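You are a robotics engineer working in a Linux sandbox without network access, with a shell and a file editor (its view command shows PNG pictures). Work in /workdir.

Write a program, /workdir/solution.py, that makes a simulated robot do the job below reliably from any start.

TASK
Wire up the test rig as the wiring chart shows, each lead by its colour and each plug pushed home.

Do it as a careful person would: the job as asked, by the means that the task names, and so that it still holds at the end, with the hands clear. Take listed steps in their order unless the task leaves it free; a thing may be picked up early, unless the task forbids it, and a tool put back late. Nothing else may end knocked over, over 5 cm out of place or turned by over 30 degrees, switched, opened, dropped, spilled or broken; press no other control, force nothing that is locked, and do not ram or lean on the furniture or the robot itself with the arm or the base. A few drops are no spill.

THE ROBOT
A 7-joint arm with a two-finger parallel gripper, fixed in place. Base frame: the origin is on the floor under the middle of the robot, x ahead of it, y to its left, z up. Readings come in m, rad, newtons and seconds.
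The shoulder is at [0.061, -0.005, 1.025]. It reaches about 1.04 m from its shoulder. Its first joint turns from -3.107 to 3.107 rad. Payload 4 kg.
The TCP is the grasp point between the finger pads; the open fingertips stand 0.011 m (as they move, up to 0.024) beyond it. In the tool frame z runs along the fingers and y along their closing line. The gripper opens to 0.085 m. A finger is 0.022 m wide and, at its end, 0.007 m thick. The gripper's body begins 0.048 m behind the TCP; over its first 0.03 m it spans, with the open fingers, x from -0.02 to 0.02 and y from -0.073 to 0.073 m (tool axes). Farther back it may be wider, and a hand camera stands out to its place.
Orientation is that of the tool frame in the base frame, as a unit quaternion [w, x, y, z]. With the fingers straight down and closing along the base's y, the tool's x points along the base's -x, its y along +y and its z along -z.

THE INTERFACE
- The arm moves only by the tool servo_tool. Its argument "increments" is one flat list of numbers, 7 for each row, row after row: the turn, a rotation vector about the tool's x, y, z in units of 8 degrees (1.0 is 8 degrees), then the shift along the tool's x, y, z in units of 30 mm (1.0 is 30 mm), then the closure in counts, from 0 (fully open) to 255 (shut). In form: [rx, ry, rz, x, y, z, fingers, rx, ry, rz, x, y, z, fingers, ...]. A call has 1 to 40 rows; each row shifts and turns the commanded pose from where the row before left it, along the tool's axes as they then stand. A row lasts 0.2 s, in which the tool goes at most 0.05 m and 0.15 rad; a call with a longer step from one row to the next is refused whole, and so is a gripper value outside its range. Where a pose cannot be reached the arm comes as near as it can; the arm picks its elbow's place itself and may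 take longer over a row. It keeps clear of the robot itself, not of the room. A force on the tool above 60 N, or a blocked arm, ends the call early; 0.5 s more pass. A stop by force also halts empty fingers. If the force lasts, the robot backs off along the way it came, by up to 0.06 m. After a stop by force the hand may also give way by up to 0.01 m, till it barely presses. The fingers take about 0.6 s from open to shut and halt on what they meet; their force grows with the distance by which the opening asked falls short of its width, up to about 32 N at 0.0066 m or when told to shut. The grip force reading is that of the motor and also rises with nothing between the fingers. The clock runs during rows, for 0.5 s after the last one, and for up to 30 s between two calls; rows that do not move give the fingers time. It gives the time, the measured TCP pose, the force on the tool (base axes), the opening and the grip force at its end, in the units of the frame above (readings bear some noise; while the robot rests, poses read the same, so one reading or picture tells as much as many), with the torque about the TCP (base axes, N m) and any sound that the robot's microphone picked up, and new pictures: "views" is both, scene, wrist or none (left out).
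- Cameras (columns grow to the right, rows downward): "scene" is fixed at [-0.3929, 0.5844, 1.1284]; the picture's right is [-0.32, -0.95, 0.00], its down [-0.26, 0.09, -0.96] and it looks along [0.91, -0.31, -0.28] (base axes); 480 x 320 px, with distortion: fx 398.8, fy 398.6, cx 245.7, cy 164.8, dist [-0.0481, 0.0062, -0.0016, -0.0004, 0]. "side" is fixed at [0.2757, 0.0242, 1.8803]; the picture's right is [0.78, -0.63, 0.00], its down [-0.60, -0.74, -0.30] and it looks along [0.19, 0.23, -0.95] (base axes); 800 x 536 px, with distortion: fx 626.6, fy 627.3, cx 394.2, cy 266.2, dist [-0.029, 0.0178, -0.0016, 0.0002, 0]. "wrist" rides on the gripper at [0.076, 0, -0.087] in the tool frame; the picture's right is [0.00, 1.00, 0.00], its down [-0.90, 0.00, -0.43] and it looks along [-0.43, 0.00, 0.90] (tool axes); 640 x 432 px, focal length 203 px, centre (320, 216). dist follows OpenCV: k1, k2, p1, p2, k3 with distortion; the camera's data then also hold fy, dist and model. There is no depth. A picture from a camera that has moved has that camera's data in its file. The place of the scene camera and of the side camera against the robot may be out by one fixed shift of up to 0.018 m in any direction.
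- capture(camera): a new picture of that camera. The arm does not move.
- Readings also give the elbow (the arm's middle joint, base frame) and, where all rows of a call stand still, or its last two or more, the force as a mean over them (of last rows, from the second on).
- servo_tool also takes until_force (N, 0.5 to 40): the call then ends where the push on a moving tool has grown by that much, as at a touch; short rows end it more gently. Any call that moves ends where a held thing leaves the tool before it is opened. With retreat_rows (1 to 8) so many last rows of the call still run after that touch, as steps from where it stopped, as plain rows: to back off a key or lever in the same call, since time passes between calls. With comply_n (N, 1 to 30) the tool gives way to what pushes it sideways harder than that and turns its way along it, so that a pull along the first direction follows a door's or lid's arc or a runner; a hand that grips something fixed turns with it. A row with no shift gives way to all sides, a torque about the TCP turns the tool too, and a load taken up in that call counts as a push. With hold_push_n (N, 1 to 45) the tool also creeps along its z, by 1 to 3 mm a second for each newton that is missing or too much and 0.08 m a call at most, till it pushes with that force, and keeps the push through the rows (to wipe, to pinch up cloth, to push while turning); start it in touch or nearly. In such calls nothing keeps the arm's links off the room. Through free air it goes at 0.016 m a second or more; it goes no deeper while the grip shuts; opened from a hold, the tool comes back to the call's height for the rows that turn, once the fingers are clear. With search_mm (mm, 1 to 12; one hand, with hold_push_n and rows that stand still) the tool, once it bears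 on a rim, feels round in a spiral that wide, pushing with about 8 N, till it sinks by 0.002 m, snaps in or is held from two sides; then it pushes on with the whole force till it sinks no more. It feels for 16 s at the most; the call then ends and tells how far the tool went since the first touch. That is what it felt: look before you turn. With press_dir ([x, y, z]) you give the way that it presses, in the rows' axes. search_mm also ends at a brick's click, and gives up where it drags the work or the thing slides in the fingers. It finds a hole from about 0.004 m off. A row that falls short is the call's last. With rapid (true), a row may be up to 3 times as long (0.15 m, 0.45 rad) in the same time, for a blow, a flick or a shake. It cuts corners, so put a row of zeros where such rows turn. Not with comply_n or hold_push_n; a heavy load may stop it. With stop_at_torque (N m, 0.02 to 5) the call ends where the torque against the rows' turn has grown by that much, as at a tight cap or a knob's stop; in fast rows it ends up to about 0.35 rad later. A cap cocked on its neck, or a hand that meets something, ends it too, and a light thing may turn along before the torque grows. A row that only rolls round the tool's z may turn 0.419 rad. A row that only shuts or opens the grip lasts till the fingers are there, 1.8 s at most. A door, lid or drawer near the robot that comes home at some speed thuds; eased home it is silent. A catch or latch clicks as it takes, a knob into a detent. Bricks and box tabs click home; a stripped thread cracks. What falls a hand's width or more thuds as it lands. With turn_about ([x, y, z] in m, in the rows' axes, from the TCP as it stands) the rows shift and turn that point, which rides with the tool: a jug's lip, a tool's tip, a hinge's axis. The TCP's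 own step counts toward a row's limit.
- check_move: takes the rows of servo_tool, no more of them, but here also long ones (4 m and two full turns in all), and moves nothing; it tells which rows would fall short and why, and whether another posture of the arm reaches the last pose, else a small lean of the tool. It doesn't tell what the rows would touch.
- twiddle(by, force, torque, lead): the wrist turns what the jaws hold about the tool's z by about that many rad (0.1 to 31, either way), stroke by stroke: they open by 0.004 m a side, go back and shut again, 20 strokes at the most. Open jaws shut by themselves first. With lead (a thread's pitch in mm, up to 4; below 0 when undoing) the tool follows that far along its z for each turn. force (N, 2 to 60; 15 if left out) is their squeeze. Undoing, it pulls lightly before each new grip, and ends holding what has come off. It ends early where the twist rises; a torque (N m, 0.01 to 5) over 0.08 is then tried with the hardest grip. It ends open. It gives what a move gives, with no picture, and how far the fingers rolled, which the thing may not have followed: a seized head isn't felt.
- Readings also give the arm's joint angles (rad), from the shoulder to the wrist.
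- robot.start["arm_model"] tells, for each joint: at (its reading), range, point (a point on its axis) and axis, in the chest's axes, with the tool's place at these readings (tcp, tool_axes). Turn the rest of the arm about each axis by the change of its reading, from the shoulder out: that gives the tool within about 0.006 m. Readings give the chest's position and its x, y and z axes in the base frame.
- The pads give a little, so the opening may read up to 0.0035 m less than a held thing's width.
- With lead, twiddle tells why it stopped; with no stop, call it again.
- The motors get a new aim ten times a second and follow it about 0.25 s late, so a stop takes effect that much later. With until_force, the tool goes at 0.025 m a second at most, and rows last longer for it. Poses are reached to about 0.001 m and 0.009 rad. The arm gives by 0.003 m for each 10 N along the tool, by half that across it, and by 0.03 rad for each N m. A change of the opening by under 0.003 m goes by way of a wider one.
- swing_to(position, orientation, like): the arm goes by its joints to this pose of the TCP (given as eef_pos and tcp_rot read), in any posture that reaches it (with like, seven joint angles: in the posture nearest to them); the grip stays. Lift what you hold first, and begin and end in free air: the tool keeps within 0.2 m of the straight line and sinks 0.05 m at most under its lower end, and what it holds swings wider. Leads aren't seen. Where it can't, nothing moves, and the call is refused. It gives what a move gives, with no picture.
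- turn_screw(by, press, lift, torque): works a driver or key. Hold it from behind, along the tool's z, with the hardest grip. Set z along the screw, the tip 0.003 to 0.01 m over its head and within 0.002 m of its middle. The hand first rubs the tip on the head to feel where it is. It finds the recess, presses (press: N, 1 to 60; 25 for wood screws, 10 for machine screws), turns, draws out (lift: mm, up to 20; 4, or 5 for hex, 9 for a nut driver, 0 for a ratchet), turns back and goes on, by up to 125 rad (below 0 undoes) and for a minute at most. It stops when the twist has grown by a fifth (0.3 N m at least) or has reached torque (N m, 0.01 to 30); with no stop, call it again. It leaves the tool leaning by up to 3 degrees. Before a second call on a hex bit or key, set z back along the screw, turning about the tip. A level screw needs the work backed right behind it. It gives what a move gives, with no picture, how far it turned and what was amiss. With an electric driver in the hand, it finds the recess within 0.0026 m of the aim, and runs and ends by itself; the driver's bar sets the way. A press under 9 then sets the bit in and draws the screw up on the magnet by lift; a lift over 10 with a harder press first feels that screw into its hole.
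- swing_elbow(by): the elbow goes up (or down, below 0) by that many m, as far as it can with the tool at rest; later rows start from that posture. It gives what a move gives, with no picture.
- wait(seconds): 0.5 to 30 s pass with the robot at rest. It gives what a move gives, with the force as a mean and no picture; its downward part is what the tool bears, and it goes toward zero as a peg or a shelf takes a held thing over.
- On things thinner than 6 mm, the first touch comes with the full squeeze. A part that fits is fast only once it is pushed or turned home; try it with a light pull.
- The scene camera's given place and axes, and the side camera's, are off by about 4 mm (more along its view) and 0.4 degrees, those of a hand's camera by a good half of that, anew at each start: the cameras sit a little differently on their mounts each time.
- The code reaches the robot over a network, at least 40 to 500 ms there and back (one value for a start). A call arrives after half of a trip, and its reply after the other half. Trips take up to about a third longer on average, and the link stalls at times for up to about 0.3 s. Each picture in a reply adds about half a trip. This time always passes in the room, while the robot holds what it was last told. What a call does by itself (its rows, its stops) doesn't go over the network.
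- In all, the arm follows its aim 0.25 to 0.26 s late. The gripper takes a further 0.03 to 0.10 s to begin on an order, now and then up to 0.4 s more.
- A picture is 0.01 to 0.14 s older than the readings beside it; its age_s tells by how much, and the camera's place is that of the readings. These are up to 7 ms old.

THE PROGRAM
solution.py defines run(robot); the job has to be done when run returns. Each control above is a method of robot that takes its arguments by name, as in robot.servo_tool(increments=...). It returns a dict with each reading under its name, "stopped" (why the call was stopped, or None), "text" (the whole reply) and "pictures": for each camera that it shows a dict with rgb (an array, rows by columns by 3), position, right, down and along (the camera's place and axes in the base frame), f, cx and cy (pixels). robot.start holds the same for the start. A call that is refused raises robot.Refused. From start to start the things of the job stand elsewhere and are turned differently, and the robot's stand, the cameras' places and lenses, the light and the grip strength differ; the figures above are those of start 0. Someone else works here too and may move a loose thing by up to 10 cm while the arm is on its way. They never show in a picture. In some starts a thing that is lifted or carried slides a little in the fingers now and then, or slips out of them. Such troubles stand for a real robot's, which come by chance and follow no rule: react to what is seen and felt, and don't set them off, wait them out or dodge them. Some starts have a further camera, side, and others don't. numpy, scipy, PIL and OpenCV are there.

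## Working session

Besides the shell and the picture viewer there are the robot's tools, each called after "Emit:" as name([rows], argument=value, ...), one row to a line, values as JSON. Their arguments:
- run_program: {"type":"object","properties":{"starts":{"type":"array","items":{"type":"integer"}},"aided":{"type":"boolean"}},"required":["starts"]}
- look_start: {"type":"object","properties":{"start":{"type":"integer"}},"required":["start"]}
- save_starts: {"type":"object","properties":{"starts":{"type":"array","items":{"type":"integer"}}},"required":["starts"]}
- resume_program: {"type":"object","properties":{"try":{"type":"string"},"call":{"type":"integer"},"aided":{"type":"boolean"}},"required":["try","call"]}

Start 0 reads:
time: 0.0
eef_pos: [0.432, -0.0909, 1.0571]
tcp_rot: [0.0, 0.0, 1.0, 0.0]
wrist_force: [-0.4, -0.8, 0.0]
moment: [0.01, 0.01, -0.03]
opening: 0.0853
finger_force: 0.1
joint angles: [0.213, 0.192, 0.56, 1.634, -0.105, 1.346, -2.78]
elbow: [0.1445, 0.0134, 1.4362]
chest position: [0.0, 0.0001, 1.0247]
chest axes: [[1.0, 0.0, 0.0], [0.0, 1.0, 0.0], [0.0, 0.0, 1.0]]
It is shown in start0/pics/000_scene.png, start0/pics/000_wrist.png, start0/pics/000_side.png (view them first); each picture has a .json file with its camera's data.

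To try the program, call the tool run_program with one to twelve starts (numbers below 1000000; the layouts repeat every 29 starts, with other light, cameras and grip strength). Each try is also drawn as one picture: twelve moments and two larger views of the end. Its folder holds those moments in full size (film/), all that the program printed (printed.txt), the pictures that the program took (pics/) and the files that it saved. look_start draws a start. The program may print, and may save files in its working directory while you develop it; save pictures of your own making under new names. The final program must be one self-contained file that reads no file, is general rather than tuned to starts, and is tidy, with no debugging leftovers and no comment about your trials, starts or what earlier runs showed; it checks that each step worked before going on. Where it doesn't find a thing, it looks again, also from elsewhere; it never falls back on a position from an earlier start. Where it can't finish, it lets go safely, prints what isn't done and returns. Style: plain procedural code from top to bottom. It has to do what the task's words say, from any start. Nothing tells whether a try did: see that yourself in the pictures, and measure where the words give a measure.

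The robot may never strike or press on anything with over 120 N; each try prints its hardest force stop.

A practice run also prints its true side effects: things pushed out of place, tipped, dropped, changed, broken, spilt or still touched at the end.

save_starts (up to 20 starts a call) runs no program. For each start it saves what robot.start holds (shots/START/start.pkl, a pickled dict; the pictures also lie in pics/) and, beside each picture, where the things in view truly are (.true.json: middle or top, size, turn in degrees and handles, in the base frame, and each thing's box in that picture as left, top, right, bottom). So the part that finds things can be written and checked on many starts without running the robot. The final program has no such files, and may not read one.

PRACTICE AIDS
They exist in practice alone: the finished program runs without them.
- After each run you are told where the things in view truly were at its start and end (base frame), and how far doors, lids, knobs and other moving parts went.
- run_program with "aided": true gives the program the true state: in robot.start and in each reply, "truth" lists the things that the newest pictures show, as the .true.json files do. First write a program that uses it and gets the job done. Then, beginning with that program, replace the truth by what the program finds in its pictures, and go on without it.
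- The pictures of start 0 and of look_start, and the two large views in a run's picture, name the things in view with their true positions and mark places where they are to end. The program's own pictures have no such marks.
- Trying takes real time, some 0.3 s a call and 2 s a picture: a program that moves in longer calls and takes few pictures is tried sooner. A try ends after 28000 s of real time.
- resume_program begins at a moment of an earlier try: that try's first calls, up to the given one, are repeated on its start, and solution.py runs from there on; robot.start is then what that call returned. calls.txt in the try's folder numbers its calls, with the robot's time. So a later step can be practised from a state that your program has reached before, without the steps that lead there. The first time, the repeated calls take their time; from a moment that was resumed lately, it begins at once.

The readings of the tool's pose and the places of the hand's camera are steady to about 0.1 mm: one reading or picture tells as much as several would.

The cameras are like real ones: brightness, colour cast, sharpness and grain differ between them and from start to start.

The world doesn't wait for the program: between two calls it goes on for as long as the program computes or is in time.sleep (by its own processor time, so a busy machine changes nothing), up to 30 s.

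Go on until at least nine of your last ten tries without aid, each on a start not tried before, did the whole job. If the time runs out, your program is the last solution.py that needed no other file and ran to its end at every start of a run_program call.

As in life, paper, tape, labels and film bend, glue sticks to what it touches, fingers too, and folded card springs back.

```bash
cd /workdir; ls -laR . | head -60; for f in start0/pics/*.json; do echo $f; cat $f; echo; done; nproc; free -g; python3 -V
```

```text
.:
total 16
drwxr-xr-x  4 agent agent 4096 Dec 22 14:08 .
drwxr-xr-x 22 root  root  4096 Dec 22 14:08 ..
drwxr-xr-x  2 agent agent 4096 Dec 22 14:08 pics
drwxr-xr-x  3 agent agent 4096 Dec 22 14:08 start0

./pics:
total 8
drwxr-xr-x 2 agent agent 4096 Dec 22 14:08 .
drwxr-xr-x 4 agent agent 4096 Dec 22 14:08 ..

./start0:
total 12
drwxr-xr-x 3 agent agent 4096 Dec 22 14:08 .
drwxr-xr-x 4 agent agent 4096 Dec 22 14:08 ..
drwxr-xr-x 2 agent agent 4096 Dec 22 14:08 pics

./start0/pics:
total 1176
drwxr-xr-x 2 agent agent   4096 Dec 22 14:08 .
drwxr-xr-x 3 agent agent   4096 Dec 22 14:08 ..
-rw-r--r-- 1 agent agent    280 Jan  1  1970 000_scene.json
-rw-r--r-- 1 agent agent 234110 Jan  1  1970 000_scene.png
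-rw-r--r-- 1 agent agent    273 Jan  1  1970 000_side.json
-rw-r--r-- 1 agent agent 561794 Jan  1  1970 000_side.png
-rw-r--r-- 1 agent agent    197 Jan  1  1970 000_wrist.json
-rw-r--r-- 1 agent agent 380388 Jan  1  1970 000_wrist.png
start0/pics/000_scene.json
{"position": [-0.3929, 0.5844, 1.1284], "right": [-0.3175, -0.9483, 0.0], "down": [-0.2614, 0.0875, -0.9613], "along": [0.9115, -0.3052, -0.2756], "f": 398.8, "cx": 245.7, "cy": 164.8, "fy": 398.6, "dist": [-0.0481, 0.0062, -0.0016, -0.0004, 0], "model": "radial", "age_s": 0.021}
start0/pics/000_side.json
{"position": [0.2757, 0.0242, 1.8803], "right": [0.775, -0.632, 0.0], "down": [-0.6026, -0.739, -0.3014], "along": [0.1905, 0.2336, -0.9535], "f": 626.6, "cx": 394.2, "cy": 266.2, "fy": 627.3, "dist": [-0.029, 0.0178, -0.0016, 0.0002, 0], "model": "radial", "age_s": 0.027}
start0/pics/000_wrist.json
{"position": [0.3564, -0.0902, 1.144], "right": [-0.0005, 1.0, -0.0007], "down": [0.9025, 0.0008, 0.4308], "along": [0.4308, -0.0005, -0.9025], "f": 202.7, "cx": 320.0, "cy": 216.0, "age_s": 0.021}
2
               total        used        free      shared  buff/cache   available
Mem:               3           0           3           0           0           3
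Swap:              0           0           0
Python 3.13.15
```

View /workdir/start0/pics/000_scene.png

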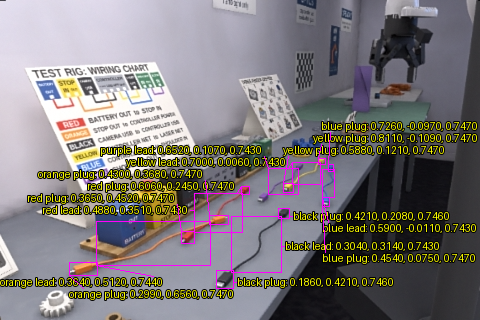

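View /workdir/start0/pics/000_wrist.png

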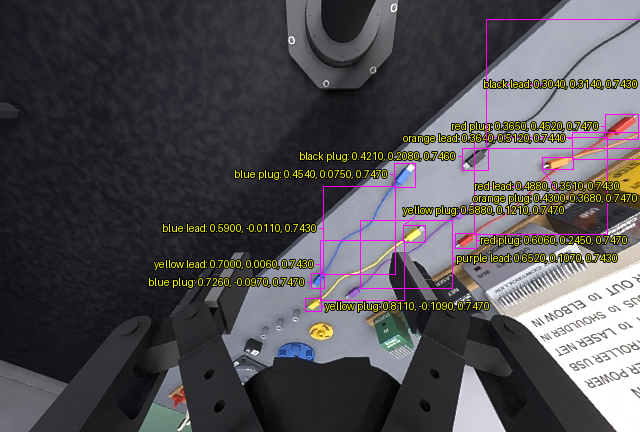

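View /workdir/start0/pics/000_side.png

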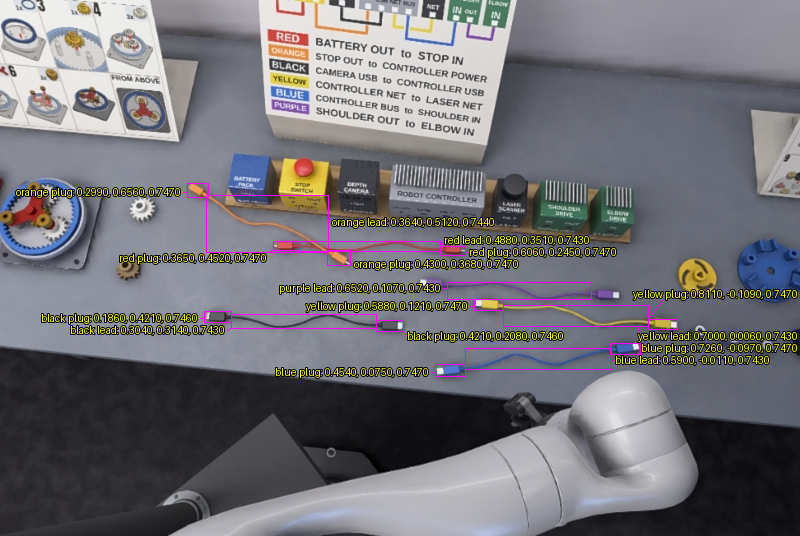

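Emit:
save_starts(starts=[0,1,2,3,4,5,6,7,8,9,10,11,12,13,14,15,16,17,18,19])

```text
shots/0: start.pkl, pics/000_scene.true.json, pics/000_wrist.true.json, pics/000_side.true.json
shots/1: start.pkl, pics/000_scene.true.json, pics/000_wrist.true.json, pics/000_side.true.json
shots/2: start.pkl, pics/000_scene.true.json, pics/000_wrist.true.json, pics/000_side.true.json
shots/3: start.pkl, pics/000_scene.true.json, pics/000_wrist.true.json, pics/000_side.true.json
shots/4: start.pkl, pics/000_scene.true.json, pics/000_wrist.true.json, pics/000_side.true.json
shots/5: start.pkl, pics/000_scene.true.json, pics/000_wrist.true.json, pics/000_side.true.json
shots/6: start.pkl, pics/000_scene.true.json, pics/000_wrist.true.json, pics/000_side.true.json
shots/7: start.pkl, pics/000_scene.true.json, pics/000_wrist.true.json, pics/000_side.true.json
shots/8: start.pkl, pics/000_scene.true.json, pics/000_wrist.true.json, pics/000_side.true.json
shots/9: start.pkl, pics/000_scene.true.json, pics/000_wrist.true.json, pics/000_side.true.json
shots/10: start.pkl, pics/000_scene.true.json, pics/000_wrist.true.json, pics/000_side.true.json
shots/11: start.pkl, pics/000_scene.true.json, pics/000_wrist.true.json, pics/000_side.true.json
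shots/12: start.pkl, pics/000_scene.true.json, pics/000_wrist.true.json, pics/000_side.true.json
shots/13: start.pkl, pics/000_scene.true.json, pics/000_wrist.true.json, pics/000_side.true.json
shots/14: start.pkl, pics/000_scene.true.json, pics/000_wrist.true.json, pics/000_side.true.json
shots/15: start.pkl, pics/000_scene.true.json, pics/000_wrist.true.json, pics/000_side.true.json
shots/16: start.pkl, pics/000_scene.true.json, pics/000_wrist.true.json, pics/000_side.true.json
shots/17: start.pkl, pics/000_scene.true.json, pics/000_wrist.true.json, pics/000_side.true.json
shots/18: start.pkl, pics/000_scene.true.json, pics/000_wrist.true.json, pics/000_side.true.json
shots/19: start.pkl, pics/000_scene.true.json, pics/000_wrist.true.json, pics/000_side.true.json
```

Emit:
save_starts(starts=[20,21,22,23,24,25,26,27,28,29,30,31,32,33,34,35,36,37,38,39])

```text
shots/20: start.pkl, pics/000_scene.true.json, pics/000_wrist.true.json, pics/000_side.true.json
shots/21: start.pkl, pics/000_scene.true.json, pics/000_wrist.true.json, pics/000_side.true.json
shots/22: start.pkl, pics/000_scene.true.json, pics/000_wrist.true.json, pics/000_side.true.json
shots/23: start.pkl, pics/000_scene.true.json, pics/000_wrist.true.json, pics/000_side.true.json
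shots/24: start.pkl, pics/000_scene.true.json, pics/000_wrist.true.json, pics/000_side.true.json
shots/25: start.pkl, pics/000_scene.true.json, pics/000_wrist.true.json, pics/000_side.true.json
shots/26: start.pkl, pics/000_scene.true.json, pics/000_wrist.true.json, pics/000_side.true.json
shots/27: start.pkl, pics/000_scene.true.json, pics/000_wrist.true.json, pics/000_side.true.json
shots/28: start.pkl, pics/000_scene.true.json, pics/000_wrist.true.json, pics/000_side.true.json
shots/29: start.pkl, pics/000_scene.true.json, pics/000_wrist.true.json, pics/000_side.true.json
shots/30: start.pkl, pics/000_scene.true.json, pics/000_wrist.true.json, pics/000_side.true.json
shots/31: start.pkl, pics/000_scene.true.json, pics/000_wrist.true.json, pics/000_side.true.json
shots/32: start.pkl, pics/000_scene.true.json, pics/000_wrist.true.json, pics/000_side.true.json
shots/33: start.pkl, pics/000_scene.true.json, pics/000_wrist.true.json, pics/000_side.true.json
shots/34: start.pkl, pics/000_scene.true.json, pics/000_wrist.true.json, pics/000_side.true.json
shots/35: start.pkl, pics/000_scene.true.json, pics/000_wrist.true.json, pics/000_side.true.json
shots/36: start.pkl, pics/000_scene.true.json, pics/000_wrist.true.json, pics/000_side.true.json
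shots/37: start.pkl, pics/000_scene.true.json, pics/000_wrist.true.json, pics/000_side.true.json
shots/38: start.pkl, pics/000_scene.true.json, pics/000_wrist.true.json, pics/000_side.true.json
shots/39: start.pkl, pics/000_scene.true.json, pics/000_wrist.true.json, pics/000_side.true.json
```

```bash
cd /workdir; ls shots/0 shots/0/pics; python3 -c "
import pickle,json
s=pickle.load(open('shots/0/start.pkl','rb'))
for k,v in s.items():
    if k=='pictures':
        for c,p in v.items(): print(c,{a:(b if a!='rgb' else b.shape) for a,b in p.items()})
    else: print(k,repr(v))
print(json.dumps(json.load(open('shots/0/pics/000_side.true.json'))))
"; pip list 2>/dev/null; which gcc g++ cc clang tesseract; fc-list | head
```

```text
shots/0:
pics
start.pkl

shots/0/pics:
000_scene.json
000_scene.png
000_scene.true.json
000_side.json
000_side.png
000_side.true.json
000_wrist.json
000_wrist.png
000_wrist.true.json
stopped None
text 'time: 0.0\neef_pos: [0.432, -0.0909, 1.0571]\ntcp_rot: [0.0, 0.0, 1.0, 0.0]\nwrist_force: [-0.4, -0.8, 0.0]\nmoment: [0.01, 0.01, -0.03]\nopening: 0.0853\nfinger_force: 0.1\njoint angles: [0.213, 0.192, 0.56, 1.634, -0.105, 1.346, -2.78]\nelbow: [0.1445, 0.0134, 1.4362]\nchest position: [0.0, 0.0001, 1.0247]\nchest axes: [[1.0, 0.0, 0.0], [0.0, 1.0, 0.0], [0.0, 0.0, 1.0]]'
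time 0.0
eef_pos [0.432, -0.0909, 1.0571]
tcp_rot [0.0, 0.0, 1.0, 0.0]
wrist_force [-0.4, -0.8, 0.0]
moment [0.01, 0.01, -0.03]
opening 0.0853
finger_force 0.1
joint angles [0.213, 0.192, 0.56, 1.634, -0.105, 1.346, -2.78]
elbow [0.1445, 0.0134, 1.4362]
chest position [0.0, 0.0001, 1.0247]
chest axes [[1.0, 0.0, 0.0], [0.0, 1.0, 0.0], [0.0, 0.0, 1.0]]
scene {'position': array([-0.3929,  0.5844,  1.1284]), 'right': array([-0.3175, -0.9483,  0.    ]), 'down': array([-0.2614,  0.0875, -0.9613]), 'along': array([ 0.9115, -0.3052, -0.2756]), 'f': 398.8, 'cx': 245.7, 'cy': 164.8, 'fy': 398.6, 'dist': array([-0.0481,  0.0062, -0.0016, -0.0004,  0.    ]), 'model': 'radial', 'age_s': 0.021, 'rgb': (320, 480, 3)}
wrist {'position': array([ 0.3564, -0.0902,  1.144 ]), 'right': array([-5.e-04,  1.e+00, -7.e-04]), 'down': array([9.025e-01, 8.000e-04, 4.308e-01]), 'along': array([ 4.308e-01, -5.000e-04, -9.025e-01]), 'f': 202.7, 'cx': 320.0, 'cy': 216.0, 'age_s': 0.021, 'rgb': (432, 640, 3)}
side {'position': array([0.2757, 0.0242, 1.8803]), 'right': array([ 0.775, -0.632,  0.   ]), 'down': array([-0.6026, -0.739 , -0.3014]), 'along': array([ 0.1905,  0.2336, -0.9535]), 'f': 626.6, 'cx': 394.2, 'cy': 266.2, 'fy': 627.3, 'dist': array([-0.029 ,  0.0178, -0.0016,  0.0002,  0.    ]), 'model': 'radial', 'age_s': 0.027, 'rgb': (536, 800, 3)}
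arm_model {'at': [0.21258, 0.19199, 0.55955, 1.63276, -0.10402, 1.34582, -2.77996], 'range': [[-3.05433, 3.05433], [-2.19911, 2.19911], [-3.05433, 3.05433], [0.03491, 2.53073], [-3.05433, 3.05433], [-2.04204, 2.04204], [-3.05433, 3.05433]], 'point': [[0.06, 0.0, -0.1284], [0.0611, -0.0053, 0.0], [0.1017, -0.003, 0.2065], [0.1431, 0.0114, 0.4124], [0.3353, -0.0545, 0.3654], [0.4319, -0.0909, 0.3418], [0.4321, -0.0908, 0.1744]], 'axis': [[0.0, 0.0, 1.0], [-0.2111, 0.9775, 0.0], [-0.1866, -0.0403, -0.9816], [0.3304, 0.9384, -0.1013], [-0.9119, 0.3451, 0.2223], [0.354, 0.9353, -0.0001], [-0.0007, 0.0004, 1.0]], 'slides': [False, False, False, False, False, False, False], 'tcp': [0.4322, -0.0908, 0.0323], 'tool_axes': [[-1.0, 0.0001, -0.0007], [0.0001, 1.0, -0.0004], [0.0007, -0.0004, -1.0]]}
{"time_s": 0.0, "things": [{"name": "red lead", "centre": [0.488, 0.351, 0.743], "corners": [[0.383, 0.438, 0.747], [0.59, 0.26, 0.747], [0.59, 0.26, 0.747], [0.383, 0.438, 0.747]], "top_z": 0.747, "box": [299, 241, 440, 251]}, {"name": "red plug", "centre": [0.365, 0.452, 0.747], "size": [0.014, 0.014, 0.05], "yaw": 51.0, "tilt": 90, "foot_top_z": [0.74, 0.754], "box": [273, 241, 299, 250]}, {"name": "red plug", "centre": [0.606, 0.245, 0.747], "size": [0.014, 0.014, 0.05], "yaw": -132.0, "tilt": 90, "foot_top_z": [0.74, 0.754], "box": [440, 246, 465, 255]}, {"name": "orange lead", "centre": [0.364, 0.512, 0.744], "corners": [[0.422, 0.389, 0.748], [0.422, 0.389, 0.748], [0.307, 0.635, 0.747], [0.307, 0.635, 0.747]], "top_z": 0.748, "box": [206, 195, 328, 252]}, {"name": "orange plug", "centre": [0.299, 0.656, 0.747], "size": [0.014, 0.014, 0.05], "yaw": 20.0, "tilt": 90, "foot_top_z": [0.74, 0.754], "box": [187, 183, 208, 197]}, {"name": "orange plug", "centre": [0.43, 0.368, 0.747], "size":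 [0.014, 0.014, 0.05], "yaw": -160.0, "tilt": 88, "foot_top_z": [0.74, 0.755], "box": [327, 250, 350, 265]}, {"name": "black lead", "centre": [0.304, 0.314, 0.743], "corners": [[0.203, 0.406, 0.746], [0.405, 0.223, 0.746], [0.405, 0.223, 0.746], [0.203, 0.406, 0.746]], "top_z": 0.746, "box": [231, 314, 376, 328]}, {"name": "black plug", "centre": [0.186, 0.421, 0.746], "size": [0.018, 0.012, 0.049], "yaw": 48.0, "tilt": 90, "foot_top_z": [0.74, 0.752], "box": [204, 311, 231, 322]}, {"name": "black plug", "centre": [0.421, 0.208, 0.746], "size": [0.018, 0.012, 0.049], "yaw": -132.0, "tilt": 90, "foot_top_z": [0.74, 0.752], "box": [376, 320, 403, 331]}, {"name": "yellow lead", "centre": [0.7, 0.006, 0.743], "corners": [[0.794, -0.092, 0.747], [0.794, -0.092, 0.747], [0.605, 0.104, 0.747], [0.605, 0.104, 0.747]], "top_z": 0.747, "box": [503, 305, 648, 326]}, {"name": "yellow plug", "centre": [0.588, 0.121, 0.747], "size": [0.016, 0.014, 0.053], "yaw": 44.0, "tilt": 90, "foot_top_z": [0.74, 0.754], "box": [474, 299, 503, 310]}, {"name": "yellow plug", "centre": [0.811, -0.109, 0.747], "size": [0.016, 0.014, 0.053], "yaw": -136.0, "tilt": 90, "foot_top_z": [0.74, 0.754], "box": [648, 319, 677, 329]}, {"name": "blue lead", "centre": [0.59, -0.011, 0.743], "corners": [[0.475, 0.062, 0.747], [0.705, -0.083, 0.747], [0.705, -0.083, 0.747], [0.475, 0.062, 0.747]], "top_z": 0.747, "box": [465, 348, 611, 369]}, {"name": "blue plug", "centre": [0.454, 0.075, 0.747], "size": [0.016, 0.014, 0.053], "yaw": 58.0, "tilt": 90, "foot_top_z": [0.74, 0.754], "box": [435, 364, 465, 376]}, {"name": "blue plug", "centre": [0.726, -0.097, 0.747], "size": [0.016, 0.014, 0.053], "yaw": -122.0, "tilt": 90, "foot_top_z": [0.74, 0.754], "box": [610, 343, 640, 354]}, {"name": "purple lead", "centre": [0.652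, 0.107, 0.743], "corners": [[0.552, 0.2, 0.747], [0.751, 0.014, 0.747], [0.751, 0.014, 0.747], [0.552, 0.2, 0.747]], "top_z": 0.747, "box": [447, 282, 591, 299]}]}which: no gcc in (/usr/local/sbin:/usr/local/bin:/usr/sbin:/usr/bin:/sbin:/bin)
which: no g++ in (/usr/local/sbin:/usr/local/bin:/usr/sbin:/usr/bin:/sbin:/bin)
which: no cc in (/usr/local/sbin:/usr/local/bin:/usr/sbin:/usr/bin:/sbin:/bin)
which: no clang in (/usr/local/sbin:/usr/local/bin:/usr/sbin:/usr/bin:/sbin:/bin)
which: no tesseract in (/usr/local/sbin:/usr/local/bin:/usr/sbin:/usr/bin:/sbin:/bin)
bash: fc-list: command not found
```

View /workdir/v/a.png

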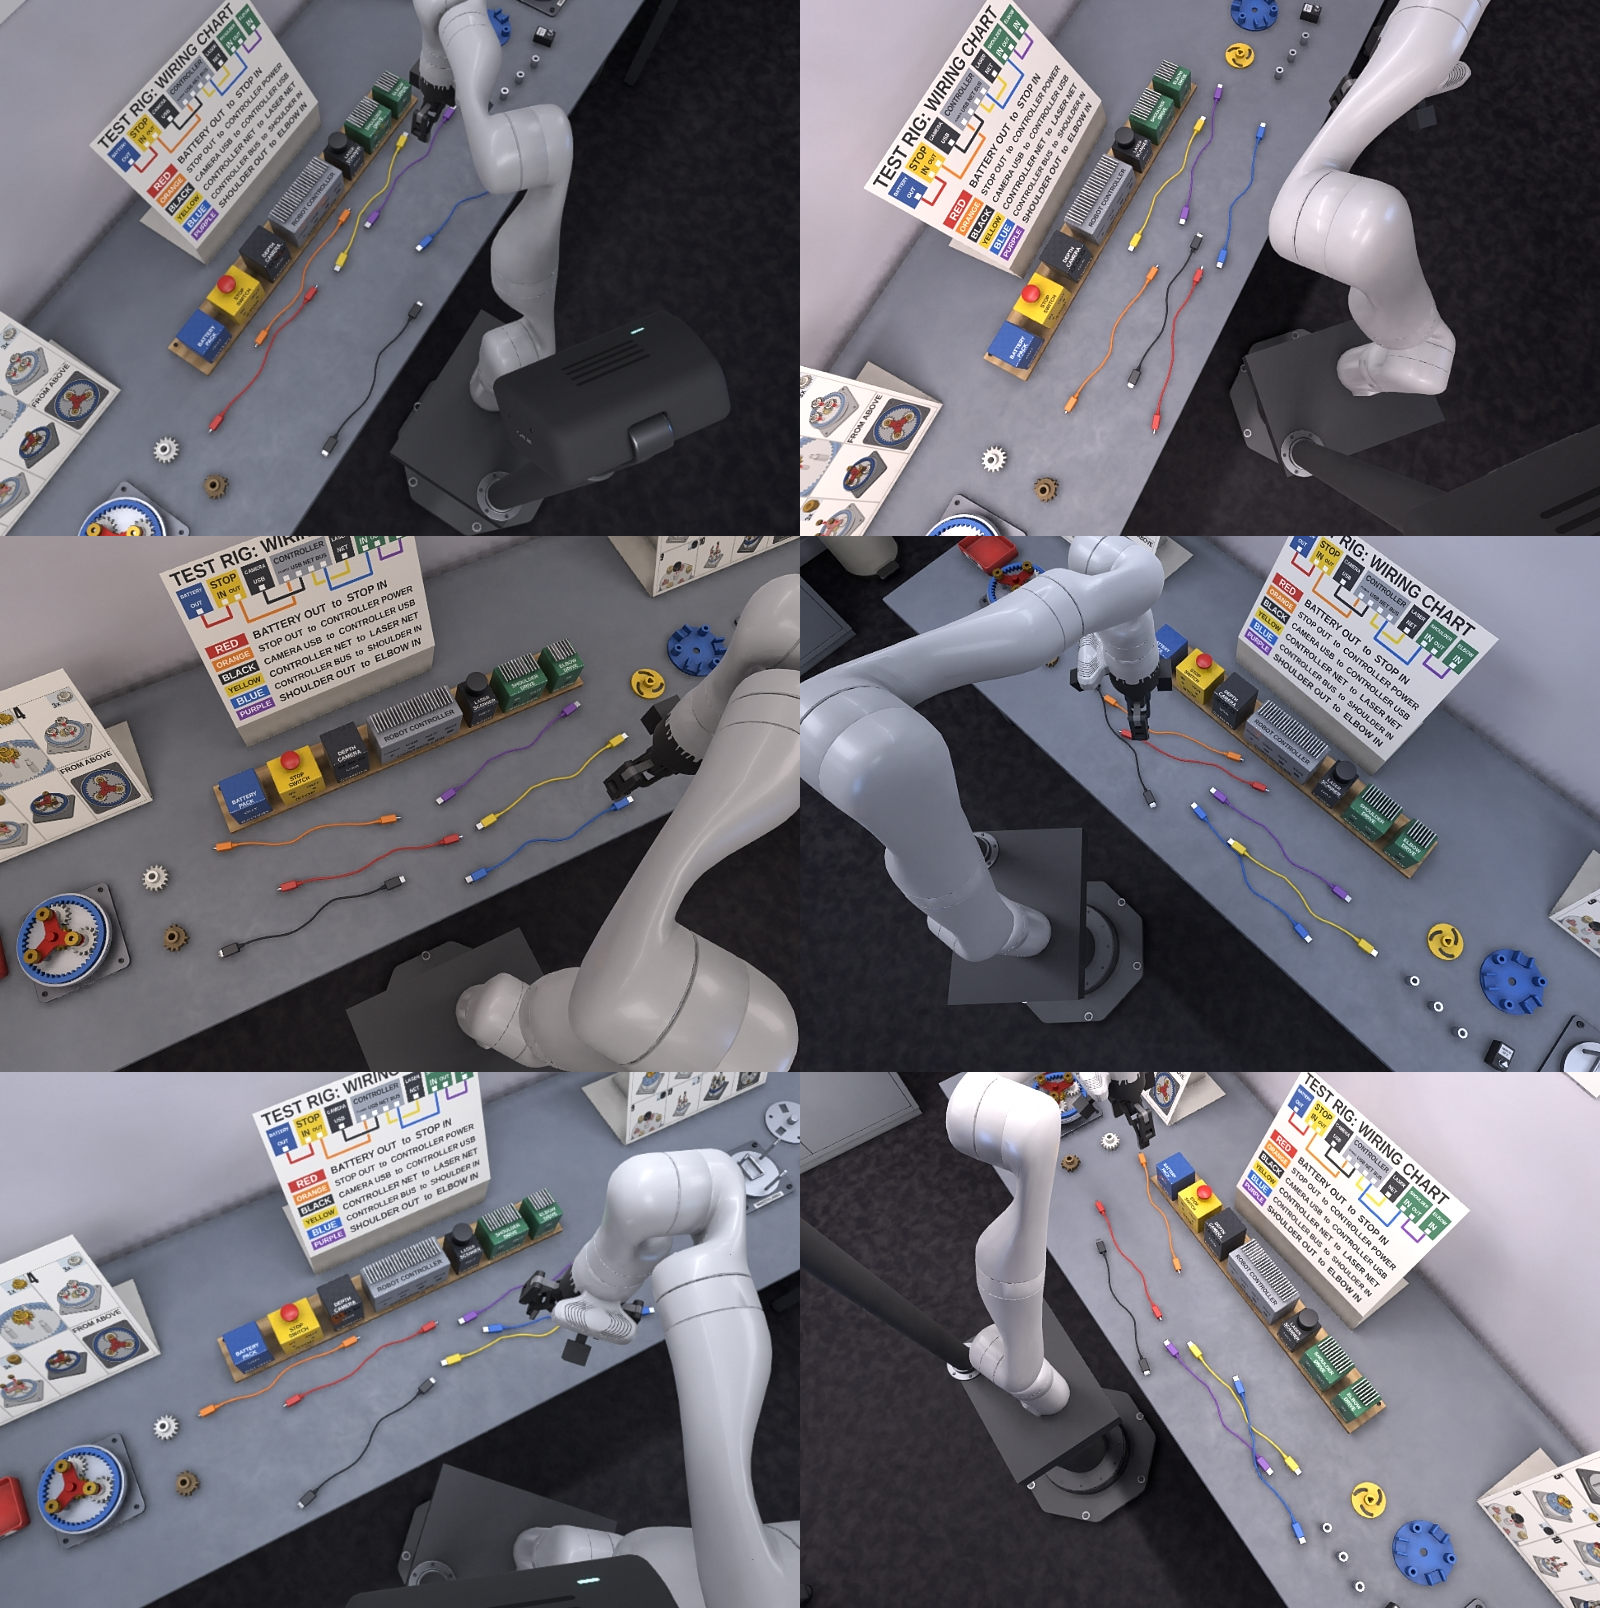

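```bash
cd /workdir; cat > dev/stat.py <<'E'
import pickle,json,numpy as np,collections
names=collections.Counter()
for i in range(40):
    s=pickle.load(open(f'shots/{i}/start.pkl','rb'))
    th={}
    for c in s['pictures']:
        for t in json.load(open(f'shots/{i}/pics/000_{c}.true.json'))['things']:
            th[(t['name'],tuple(t['centre']))]=t
    for k in th: names[k[0]]+=1
    z=[t['foot_top_z'][0] for t in th.values() if 'foot_top_z' in t]
    c=np.mean([t['centre'] for t in th.values() if 'lead' in t['name']],0)
    print(i,[(k,p['rgb'].shape[1],round(p['f'])) for k,p in s['pictures'].items()],s['eef_pos'],s['tcp_rot'],s['chest position'],min(z),max(z),c.round(2),np.round(s['pictures']['scene']['position'],2))
print(names)
E
python3 dev/stat.py
```

```text
0 [('scene', 480, 399), ('wrist', 640, 203), ('side', 800, 627)] [0.432, -0.0909, 1.0571] [0.0, 0.0, 1.0, 0.0] [0.0, 0.0001, 1.0247] 0.74 0.74 [0.52 0.21 0.74] [-0.39  0.58  1.13]
1 [('scene', 480, 329), ('wrist', 640, 203), ('side', 800, 699)] [0.3956, -0.3001, 1.0356] [0.0, 0.0, 1.0, 0.0] [-0.0002, 0.0002, 1.0249] 0.74 0.74 [ 0.42 -0.1   0.74] [ 0.13 -0.96  1.18]
2 [('scene', 480, 372), ('wrist', 640, 203), ('side', 800, 494)] [0.4343, -0.0412, 1.1291] [0.001, 0.0, 1.0, 0.0] [0.0001, 0.0002, 1.0248] 0.74 0.74 [0.43 0.28 0.74] [ 0.61 -0.56  1.28]
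3 [('scene', 480, 347), ('wrist', 640, 203), ('side', 800, 576)] [0.2545, -0.277, 1.1242] [0.0, 0.0, 1.0, 0.0] [-0.0001, 0.0, 1.0248] 0.74 0.74 [ 0.39 -0.07  0.74] [ 0.1  -0.91  1.18]
4 [('scene', 480, 413), ('wrist', 640, 203), ('side', 800, 509)] [0.3197, 0.3305, 1.0353] [0.0, 0.0, 1.0, 0.0] [-0.0, -0.0002, 1.0246] 0.74 0.74 [0.45 0.26 0.74] [ 0.71 -0.91  1.41]
5 [('scene', 480, 336), ('wrist', 640, 203), ('side', 800, 557)] [0.3531, 0.1297, 1.1316] [0.0, 0.0, 1.0, 0.0] [0.0001, 0.0001, 1.0249] 0.74 0.74 [0.38 0.29 0.74] [ 0.46 -0.6   1.33]
6 [('scene', 480, 359), ('wrist', 640, 203), ('side', 800, 522)] [0.478, 0.2588, 1.0583] [0.0, 0.0, 1.0, 0.0] [0.0002, 0.0, 1.0247] 0.74 0.74 [ 0.38 -0.06  0.74] [ 0.29 -1.05  1.11]
7 [('scene', 480, 326), ('wrist', 640, 203), ('side', 800, 479)] [0.4358, 0.1463, 1.0606] [0.0, 0.0, 1.0, 0.0] [-0.0001, 0.0002, 1.0247] 0.74 0.74 [0.43 0.32 0.74] [ 0.92 -0.39  1.26]
8 [('scene', 480, 337), ('wrist', 640, 203), ('side', 800, 473)] [0.223, 0.402, 1.0687] [0.0, 0.0, 1.0, 0.0] [0.0, 0.0001, 1.0246] 0.74 0.74 [0.46 0.18 0.74] [ 0.8  -0.65  1.29]
9 [('scene', 480, 326), ('wrist', 640, 203), ('side', 800, 527)] [0.4356, -0.0196, 1.1244] [0.001, 0.001, 1.0, 0.0] [0.0, -0.0001, 1.0247] 0.74 0.74 [0.36 0.28 0.74] [ 0.9  -0.46  1.19]
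10 [('scene', 480, 372), ('wrist', 640, 203), ('side', 800, 495)] [0.477, 0.2604, 1.0609] [0.0, 0.0, 1.0, 0.0] [0.0002, 0.0, 1.0246] 0.74 0.74 [0.42 0.3  0.74] [ 0.61 -0.55  1.16]
11 [('scene', 480, 379), ('wrist', 640, 203), ('side', 800, 495)] [0.2569, 0.2748, 1.1284] [0.0, 0.0, 1.0, 0.0] [-0.0001, 0.0, 1.0248] 0.74 0.74 [0.43 0.27 0.74] [ 0.74 -0.63  1.19]
12 [('scene', 480, 413), ('wrist', 640, 203), ('side', 800, 699)] [0.289, 0.3577, 1.0835] [0.0, 0.0, 1.0, 0.0] [0.0, -0.0001, 1.0251] 0.74 0.74 [0.48 0.24 0.74] [-0.49  0.48  1.09]
13 [('scene', 480, 380), ('wrist', 640, 203), ('side', 800, 583)] [0.4574, 0.0476, 1.1254] [0.001, 0.0, 1.0, 0.0] [0.0, -0.0, 1.0247] 0.74 0.74 [ 0.37 -0.17  0.74] [-0.04  0.55  1.26]
14 [('scene', 480, 398), ('wrist', 640, 203), ('side', 800, 521)] [0.4857, 0.2439, 1.0703] [0.0, 0.0, 1.0, 0.0] [0.0001, 0.0, 1.0248] 0.74 0.74 [0.4  0.21 0.74] [ 0.39 -0.68  1.11]
15 [('scene', 480, 383), ('wrist', 640, 203), ('side', 800, 480)] [0.3605, 0.1076, 1.1294] [0.0, 0.0, 1.0, 0.0] [-0.0001, -0.0, 1.0248] 0.74 0.74 [ 0.49 -0.1   0.74] [-0.01 -0.85  1.18]
16 [('scene', 480, 343), ('wrist', 640, 203), ('side', 800, 522)] [0.4108, 0.0811, 1.1179] [0.0, 0.0, 1.0, 0.0] [0.0001, 0.0001, 1.025] 0.74 0.74 [0.45 0.18 0.74] [ 0.79 -0.64  1.17]
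17 [('scene', 480, 355), ('wrist', 640, 203), ('side', 800, 547)] [0.4406, 0.1319, 1.0782] [0.0, 0.0, 1.0, 0.0] [-0.0002, -0.0, 1.0249] 0.74 0.74 [0.34 0.3  0.74] [ 0.78 -0.47  1.13]
18 [('scene', 480, 325), ('wrist', 640, 203), ('side', 800, 699)] [0.3692, -0.274, 1.1142] [0.0, 0.0, 1.0, 0.0] [0.0001, -0.0, 1.0247] 0.74 0.74 [ 0.38 -0.01  0.74] [ 0.23 -0.89  1.24]
19 [('scene', 480, 326), ('wrist', 640, 203), ('side', 800, 437)] [0.2853, -0.3565, 1.0894] [0.0, 0.0, 1.0, 0.0] [0.0001, 0.0002, 1.0249] 0.74 0.74 [ 0.4  -0.23  0.74] [ 0.16 -1.08  1.27]
20 [('scene', 480, 340), ('wrist', 640, 203), ('side', 800, 699)] [0.4441, 0.3133, 1.0836] [0.0, 0.0, 1.0, 0.0] [0.0, -0.0, 1.0247] 0.74 0.74 [0.5  0.23 0.74] [ 0.94 -0.56  1.15]
21 [('scene', 480, 403), ('wrist', 640, 203), ('side', 800, 501)] [0.2827, 0.3623, 1.0803] [0.0, 0.0, 1.0, 0.001] [0.0001, 0.0, 1.0248] 0.74 0.74 [0.38 0.29 0.74] [ 0.34 -0.58  1.31]
22 [('scene', 480, 343), ('wrist', 640, 203), ('side', 800, 699)] [0.2925, 0.3545, 1.0692] [-0.001, 0.0, 1.0, 0.001] [0.0, -0.0001, 1.0248] 0.74 0.74 [0.46 0.16 0.74] [ 0.86 -0.57  1.26]
23 [('scene', 480, 396), ('wrist', 640, 203), ('side', 800, 541)] [0.4241, 0.1778, 1.1086] [0.0, 0.0, 1.0, 0.0] [0.0, 0.0002, 1.025] 0.74 0.74 [0.45 0.2  0.74] [ 0.58 -0.71  1.2 ]
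24 [('scene', 480, 325), ('wrist', 640, 203), ('side', 800, 504)] [0.3827, 0.2545, 1.1387] [0.0, 0.0, 1.0, 0.0] [-0.0002, -0.0001, 1.0248] 0.74 0.74 [0.4  0.32 0.74] [ 1.   -0.44  1.17]
25 [('scene', 480, 413), ('wrist', 640, 203), ('side', 800, 699)] [0.4496, 0.0963, 1.1255] [0.0, 0.0, 1.0, 0.0] [-0.0, -0.0001, 1.0249] 0.74 0.74 [0.49 0.19 0.74] [ 0.96 -0.9   1.33]
26 [('scene', 480, 329), ('wrist', 640, 203), ('side', 800, 537)] [0.3408, 0.1594, 1.1269] [0.0, 0.0, 1.0, 0.0] [0.0001, 0.0, 1.0247] 0.74 0.74 [ 0.39 -0.2   0.74] [ 0.19 -1.06  1.26]
27 [('scene', 480, 319), ('wrist', 640, 203), ('side', 800, 502)] [0.4598, -0.0199, 1.0461] [0.001, 0.001, 1.0, 0.0] [0.0001, -0.0, 1.0246] 0.74 0.74 [0.4  0.16 0.74] [ 0.8  -0.6   1.27]
28 [('scene', 480, 357), ('wrist', 640, 203), ('side', 800, 699)] [0.4798, 0.255, 1.0533] [0.0, 0.0, 1.0, 0.0] [0.0, 0.0001, 1.0248] 0.74 0.74 [0.37 0.34 0.74] [ 0.53 -0.47  1.29]
29 [('scene', 480, 400), ('wrist', 640, 203), ('side', 800, 589)] [0.4573, -0.0504, 1.1037] [0.001, 0.0, 1.0, 0.0] [0.0001, 0.0001, 1.0248] 0.74 0.74 [0.52 0.21 0.74] [-0.44  0.39  1.19]
30 [('scene', 480, 331), ('wrist', 640, 203), ('side', 800, 520)] [0.4802, -0.1759, 1.0351] [0.0, 0.0, 1.0, 0.0] [-0.0001, -0.0001, 1.0246] 0.74 0.74 [ 0.42 -0.1   0.74] [ 0.25 -0.98  1.16]
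31 [('scene', 480, 384), ('wrist', 640, 203), ('side', 800, 487)] [0.1622, 0.3394, 1.096] [0.0, 0.0, 1.0, 0.0] [0.0001, -0.0003, 1.0249] 0.74 0.74 [0.43 0.28 0.74] [ 0.51 -0.59  1.25]
32 [('scene', 480, 372), ('wrist', 640, 203), ('side', 800, 485)] [0.4186, 0.0328, 1.0892] [0.0, 0.0, 1.0, 0.0] [0.0, 0.0001, 1.0248] 0.74 0.74 [ 0.39 -0.07  0.74] [-0.22 -0.68  1.26]
33 [('scene', 480, 363), ('wrist', 640, 203), ('side', 800, 589)] [0.459, 0.03, 1.0819] [0.0, 0.0, 1.0, 0.0] [-0.0001, 0.0002, 1.0248] 0.74 0.74 [0.45 0.26 0.74] [ 0.65 -0.62  1.18]
34 [('scene', 480, 382), ('wrist', 640, 203), ('side', 800, 608)] [-0.0193, 0.4593, 1.0364] [0.0, 0.0, 1.0, 0.001] [0.0002, 0.0, 1.0249] 0.74 0.74 [0.38 0.29 0.74] [-0.49  0.73  1.13]
35 [('scene', 480, 381), ('wrist', 640, 203), ('side', 800, 421)] [0.4343, 0.2126, 1.0402] [0.0, 0.0, 1.0, 0.0] [0.0, -0.0, 1.0246] 0.74 0.74 [ 0.38 -0.06  0.74] [-0.27 -0.75  1.3 ]
36 [('scene', 480, 327), ('wrist', 640, 203), ('side', 800, 488)] [0.3596, 0.1109, 1.1351] [0.0, 0.0, 1.0, 0.0] [-0.0, -0.0001, 1.0249] 0.74 0.74 [0.43 0.32 0.74] [ 0.93 -0.4   1.23]
37 [('scene', 480, 413), ('wrist', 640, 203), ('side', 800, 537)] [0.3147, 0.2841, 1.1052] [0.0, 0.0, 1.0, 0.0] [0.0, 0.0001, 1.0249] 0.74 0.74 [0.46 0.18 0.74] [ 0.81 -1.    1.39]
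38 [('scene', 480, 344), ('wrist', 640, 203), ('side', 800, 699)] [0.4822, 0.2508, 1.0602] [0.0, 0.0, 1.0, 0.0] [-0.0001, -0.0, 1.025] 0.74 0.74 [0.36 0.28 0.74] [ 0.7  -0.59  1.15]
39 [('scene', 480, 343), ('wrist', 640, 203), ('side', 800, 495)] [0.3633, 0.0979, 1.1384] [0.0, 0.0, 1.0, 0.0] [-0.0001, -0.0001, 1.0248] 0.74 0.74 [0.42 0.3  0.74] [-0.4   0.59  1.11]
Counter({'red plug': 80, 'orange plug': 80, 'black plug': 80, 'yellow plug': 80, 'blue plug': 80, 'red lead': 40, 'orange lead': 40, 'black lead': 40, 'yellow lead': 40, 'blue lead': 40, 'purple lead': 40})
```

```bash
cd /workdir; python3 -c "
from PIL import Image
ims=[Image.open(f'shots/{i}/pics/000_scene.png') for i in range(0,16)]
W=Image.new('RGB',(480*4,320*4))
for k,i in enumerate(ims): W.paste(i,((k%4)*480,(k//4)*320))
W.save('v/a.png')
"
```

```text
(no output)
```

View /workdir/v/a.png

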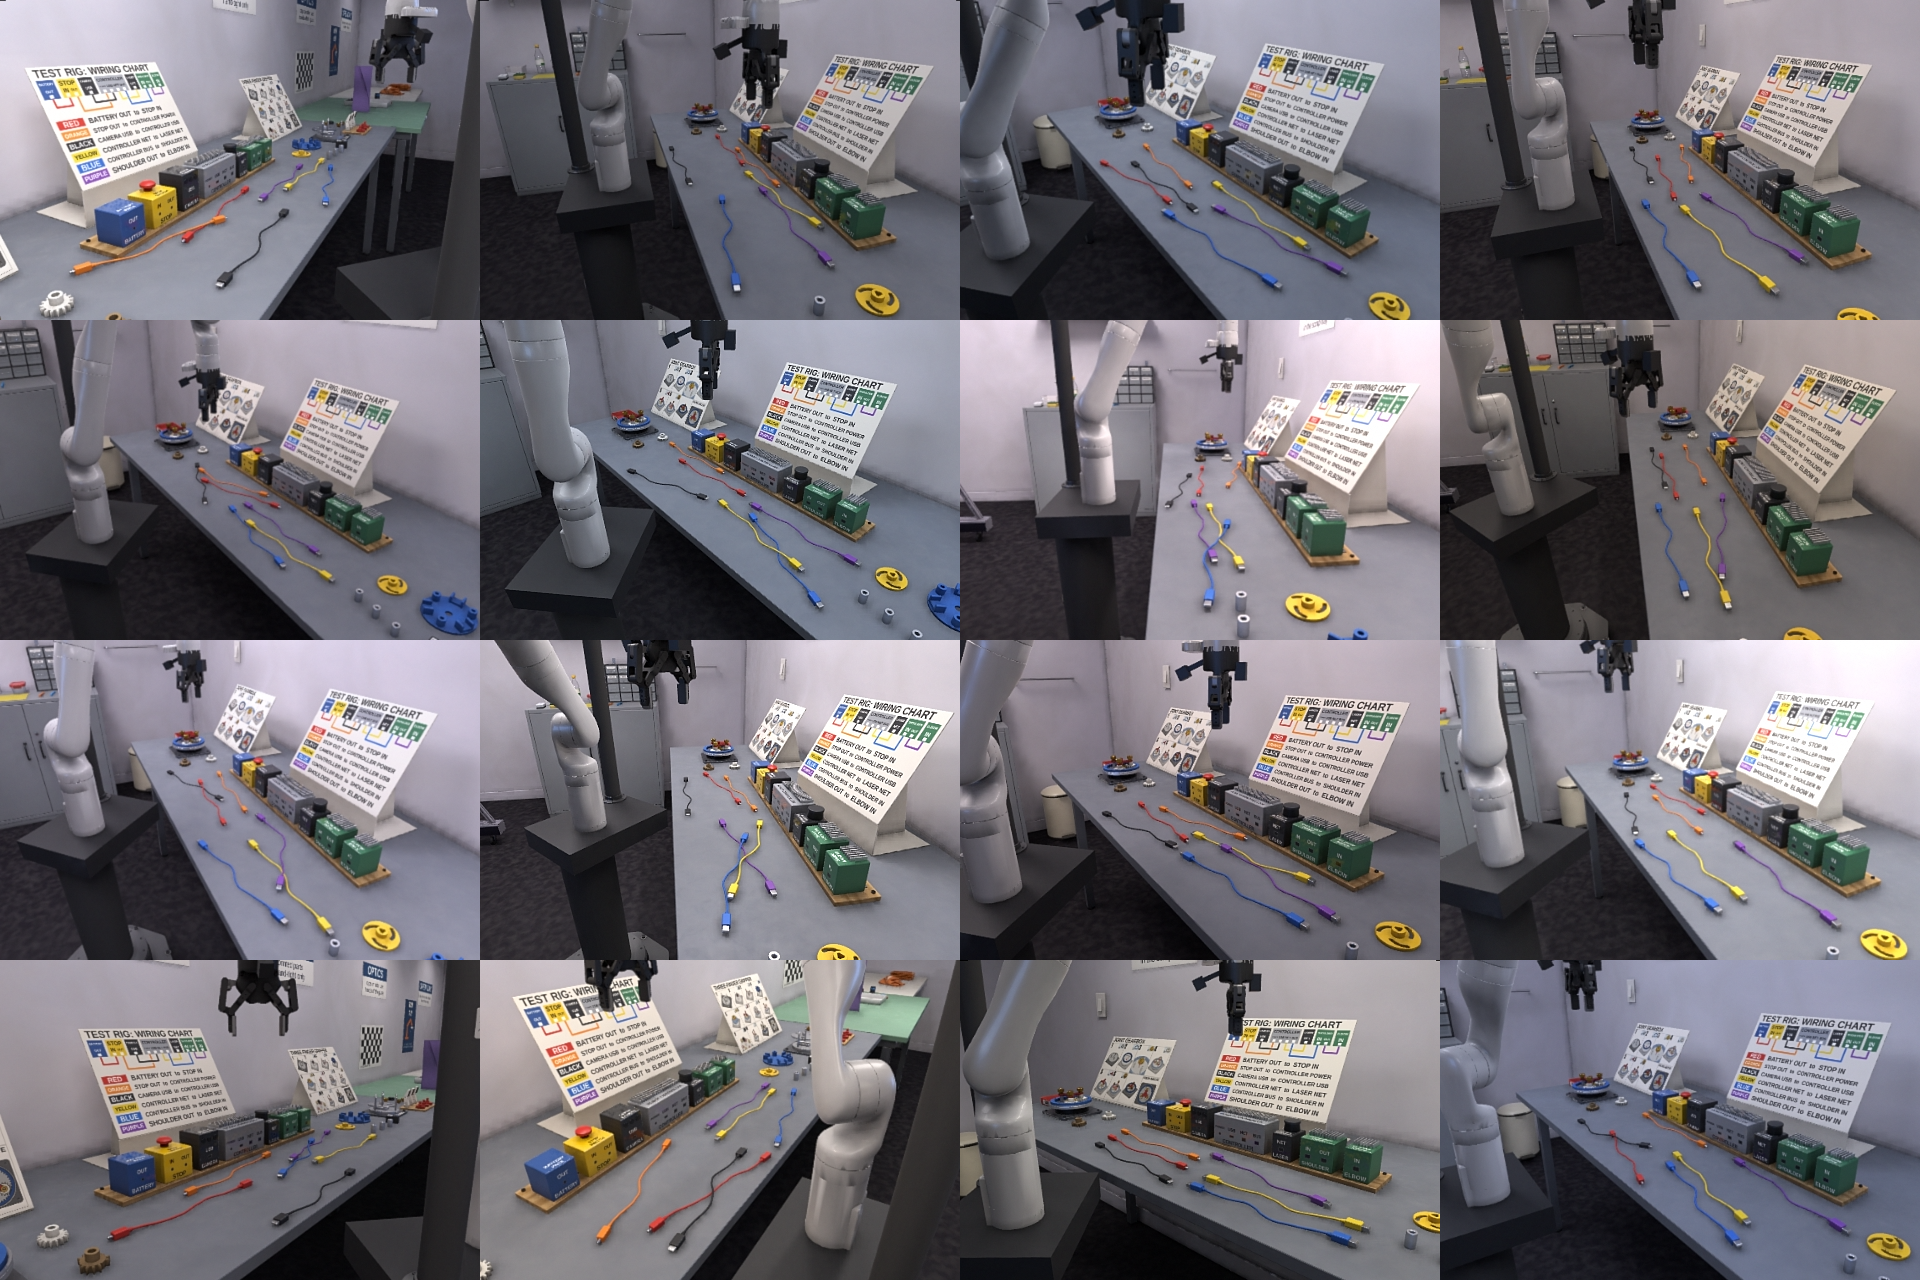

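```bash
cd /workdir; cat > dev/cam.py <<'E'
import numpy as np, cv2, pickle, json
def project(pic, P):
    P=np.asarray(P,float)
    d=P-np.asarray(pic['position'])
    z=d@np.asarray(pic['along']); x=d@np.asarray(pic['right'])/z; y=d@np.asarray(pic['down'])/z
    if pic.get('dist') is not None:
        k1,k2,p1,p2,k3=pic['dist']; r2=x*x+y*y; g=1+k1*r2+k2*r2**2+k3*r2**3
        x,y=x*g+2*p1*x*y+p2*(r2+2*x*x), y*g+p1*(r2+2*y*y)+2*p2*x*y
    return np.stack([pic['cx']+pic['f']*x, pic['cy']+pic.get('fy',pic['f'])*y],-1), z
def ray(pic, uv):
    uv=np.asarray(uv,float)
    x=(uv[...,0]-pic['cx'])/pic['f']; y=(uv[...,1]-pic['cy'])/pic.get('fy',pic['f'])
    if pic.get('dist') is not None:
        k1,k2,p1,p2,k3=pic['dist']; x0,y0=x,y
        for _ in range(10):
            r2=x*x+y*y; g=1+k1*r2+k2*r2**2+k3*r2**3
            x,y=(x0-2*p1*x*y-p2*(r2+2*x*x))/g,(y0-p1*(r2+2*y*y)-2*p2*x*y)/g
    return x[...,None]*np.asarray(pic['right'])+y[...,None]*np.asarray(pic['down'])+np.asarray(pic['along'])
def onz(pic,uv,z):
    r=ray(pic,uv); p=np.asarray(pic['position'])
    return p+r*((z-p[2])/r[...,2])[...,None]
def warp(pic,o,a,b,w,h,res,interp=cv2.INTER_CUBIC):
    j,i=np.meshgrid(np.arange(w),np.arange(h))
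    P=np.asarray(o)+j[...,None]*res*np.asarray(a)+i[...,None]*res*np.asarray(b)
    uv,z=project(pic,P); uv[z<=0]=-10
    return cv2.remap(pic['rgb'],uv[...,0].astype('f4'),uv[...,1].astype('f4'),interp)
def start(i): return pickle.load(open(f'/workdir/shots/{i}/start.pkl','rb'))
def truth(i):
    th={}
    import glob
    for f in glob.glob(f'/workdir/shots/{i}/pics/*.true.json'):
        for t in json.load(open(f))['things']: th[(t['name'],tuple(t['centre']))]=t
    return list(th.values())
def save(name,im): cv2.imwrite('/workdir/v/'+name,np.ascontiguousarray(im[...,::-1]) if im.ndim==3 else im)
E
cd dev; python3 -c "
from cam import *
s=start(0); p=s['pictures']['side']
print(onz(p,[[217,207],[632,242],[632,190]],0.75))
s=start(3); p=s['pictures']['side']
print(onz(p,[[228,297],[584,146],[213,252]],0.75))
save('a.png',cv2.resize(start(0)['pictures']['side']['rgb'][130:390,180:690],None,fx=3,fy=3,interpolation=cv2.INTER_CUBIC))
"
```

```text
[[0.30958894 0.61381116 0.75      ]
 [0.88632445 0.04981171 0.75      ]
 [0.96482975 0.12628048 0.75      ]]
[[ 0.5598661   0.29227646  0.75      ]
 [ 0.56148612 -0.50337423  0.75      ]
 [ 0.65989365  0.28888891  0.75      ]]
```

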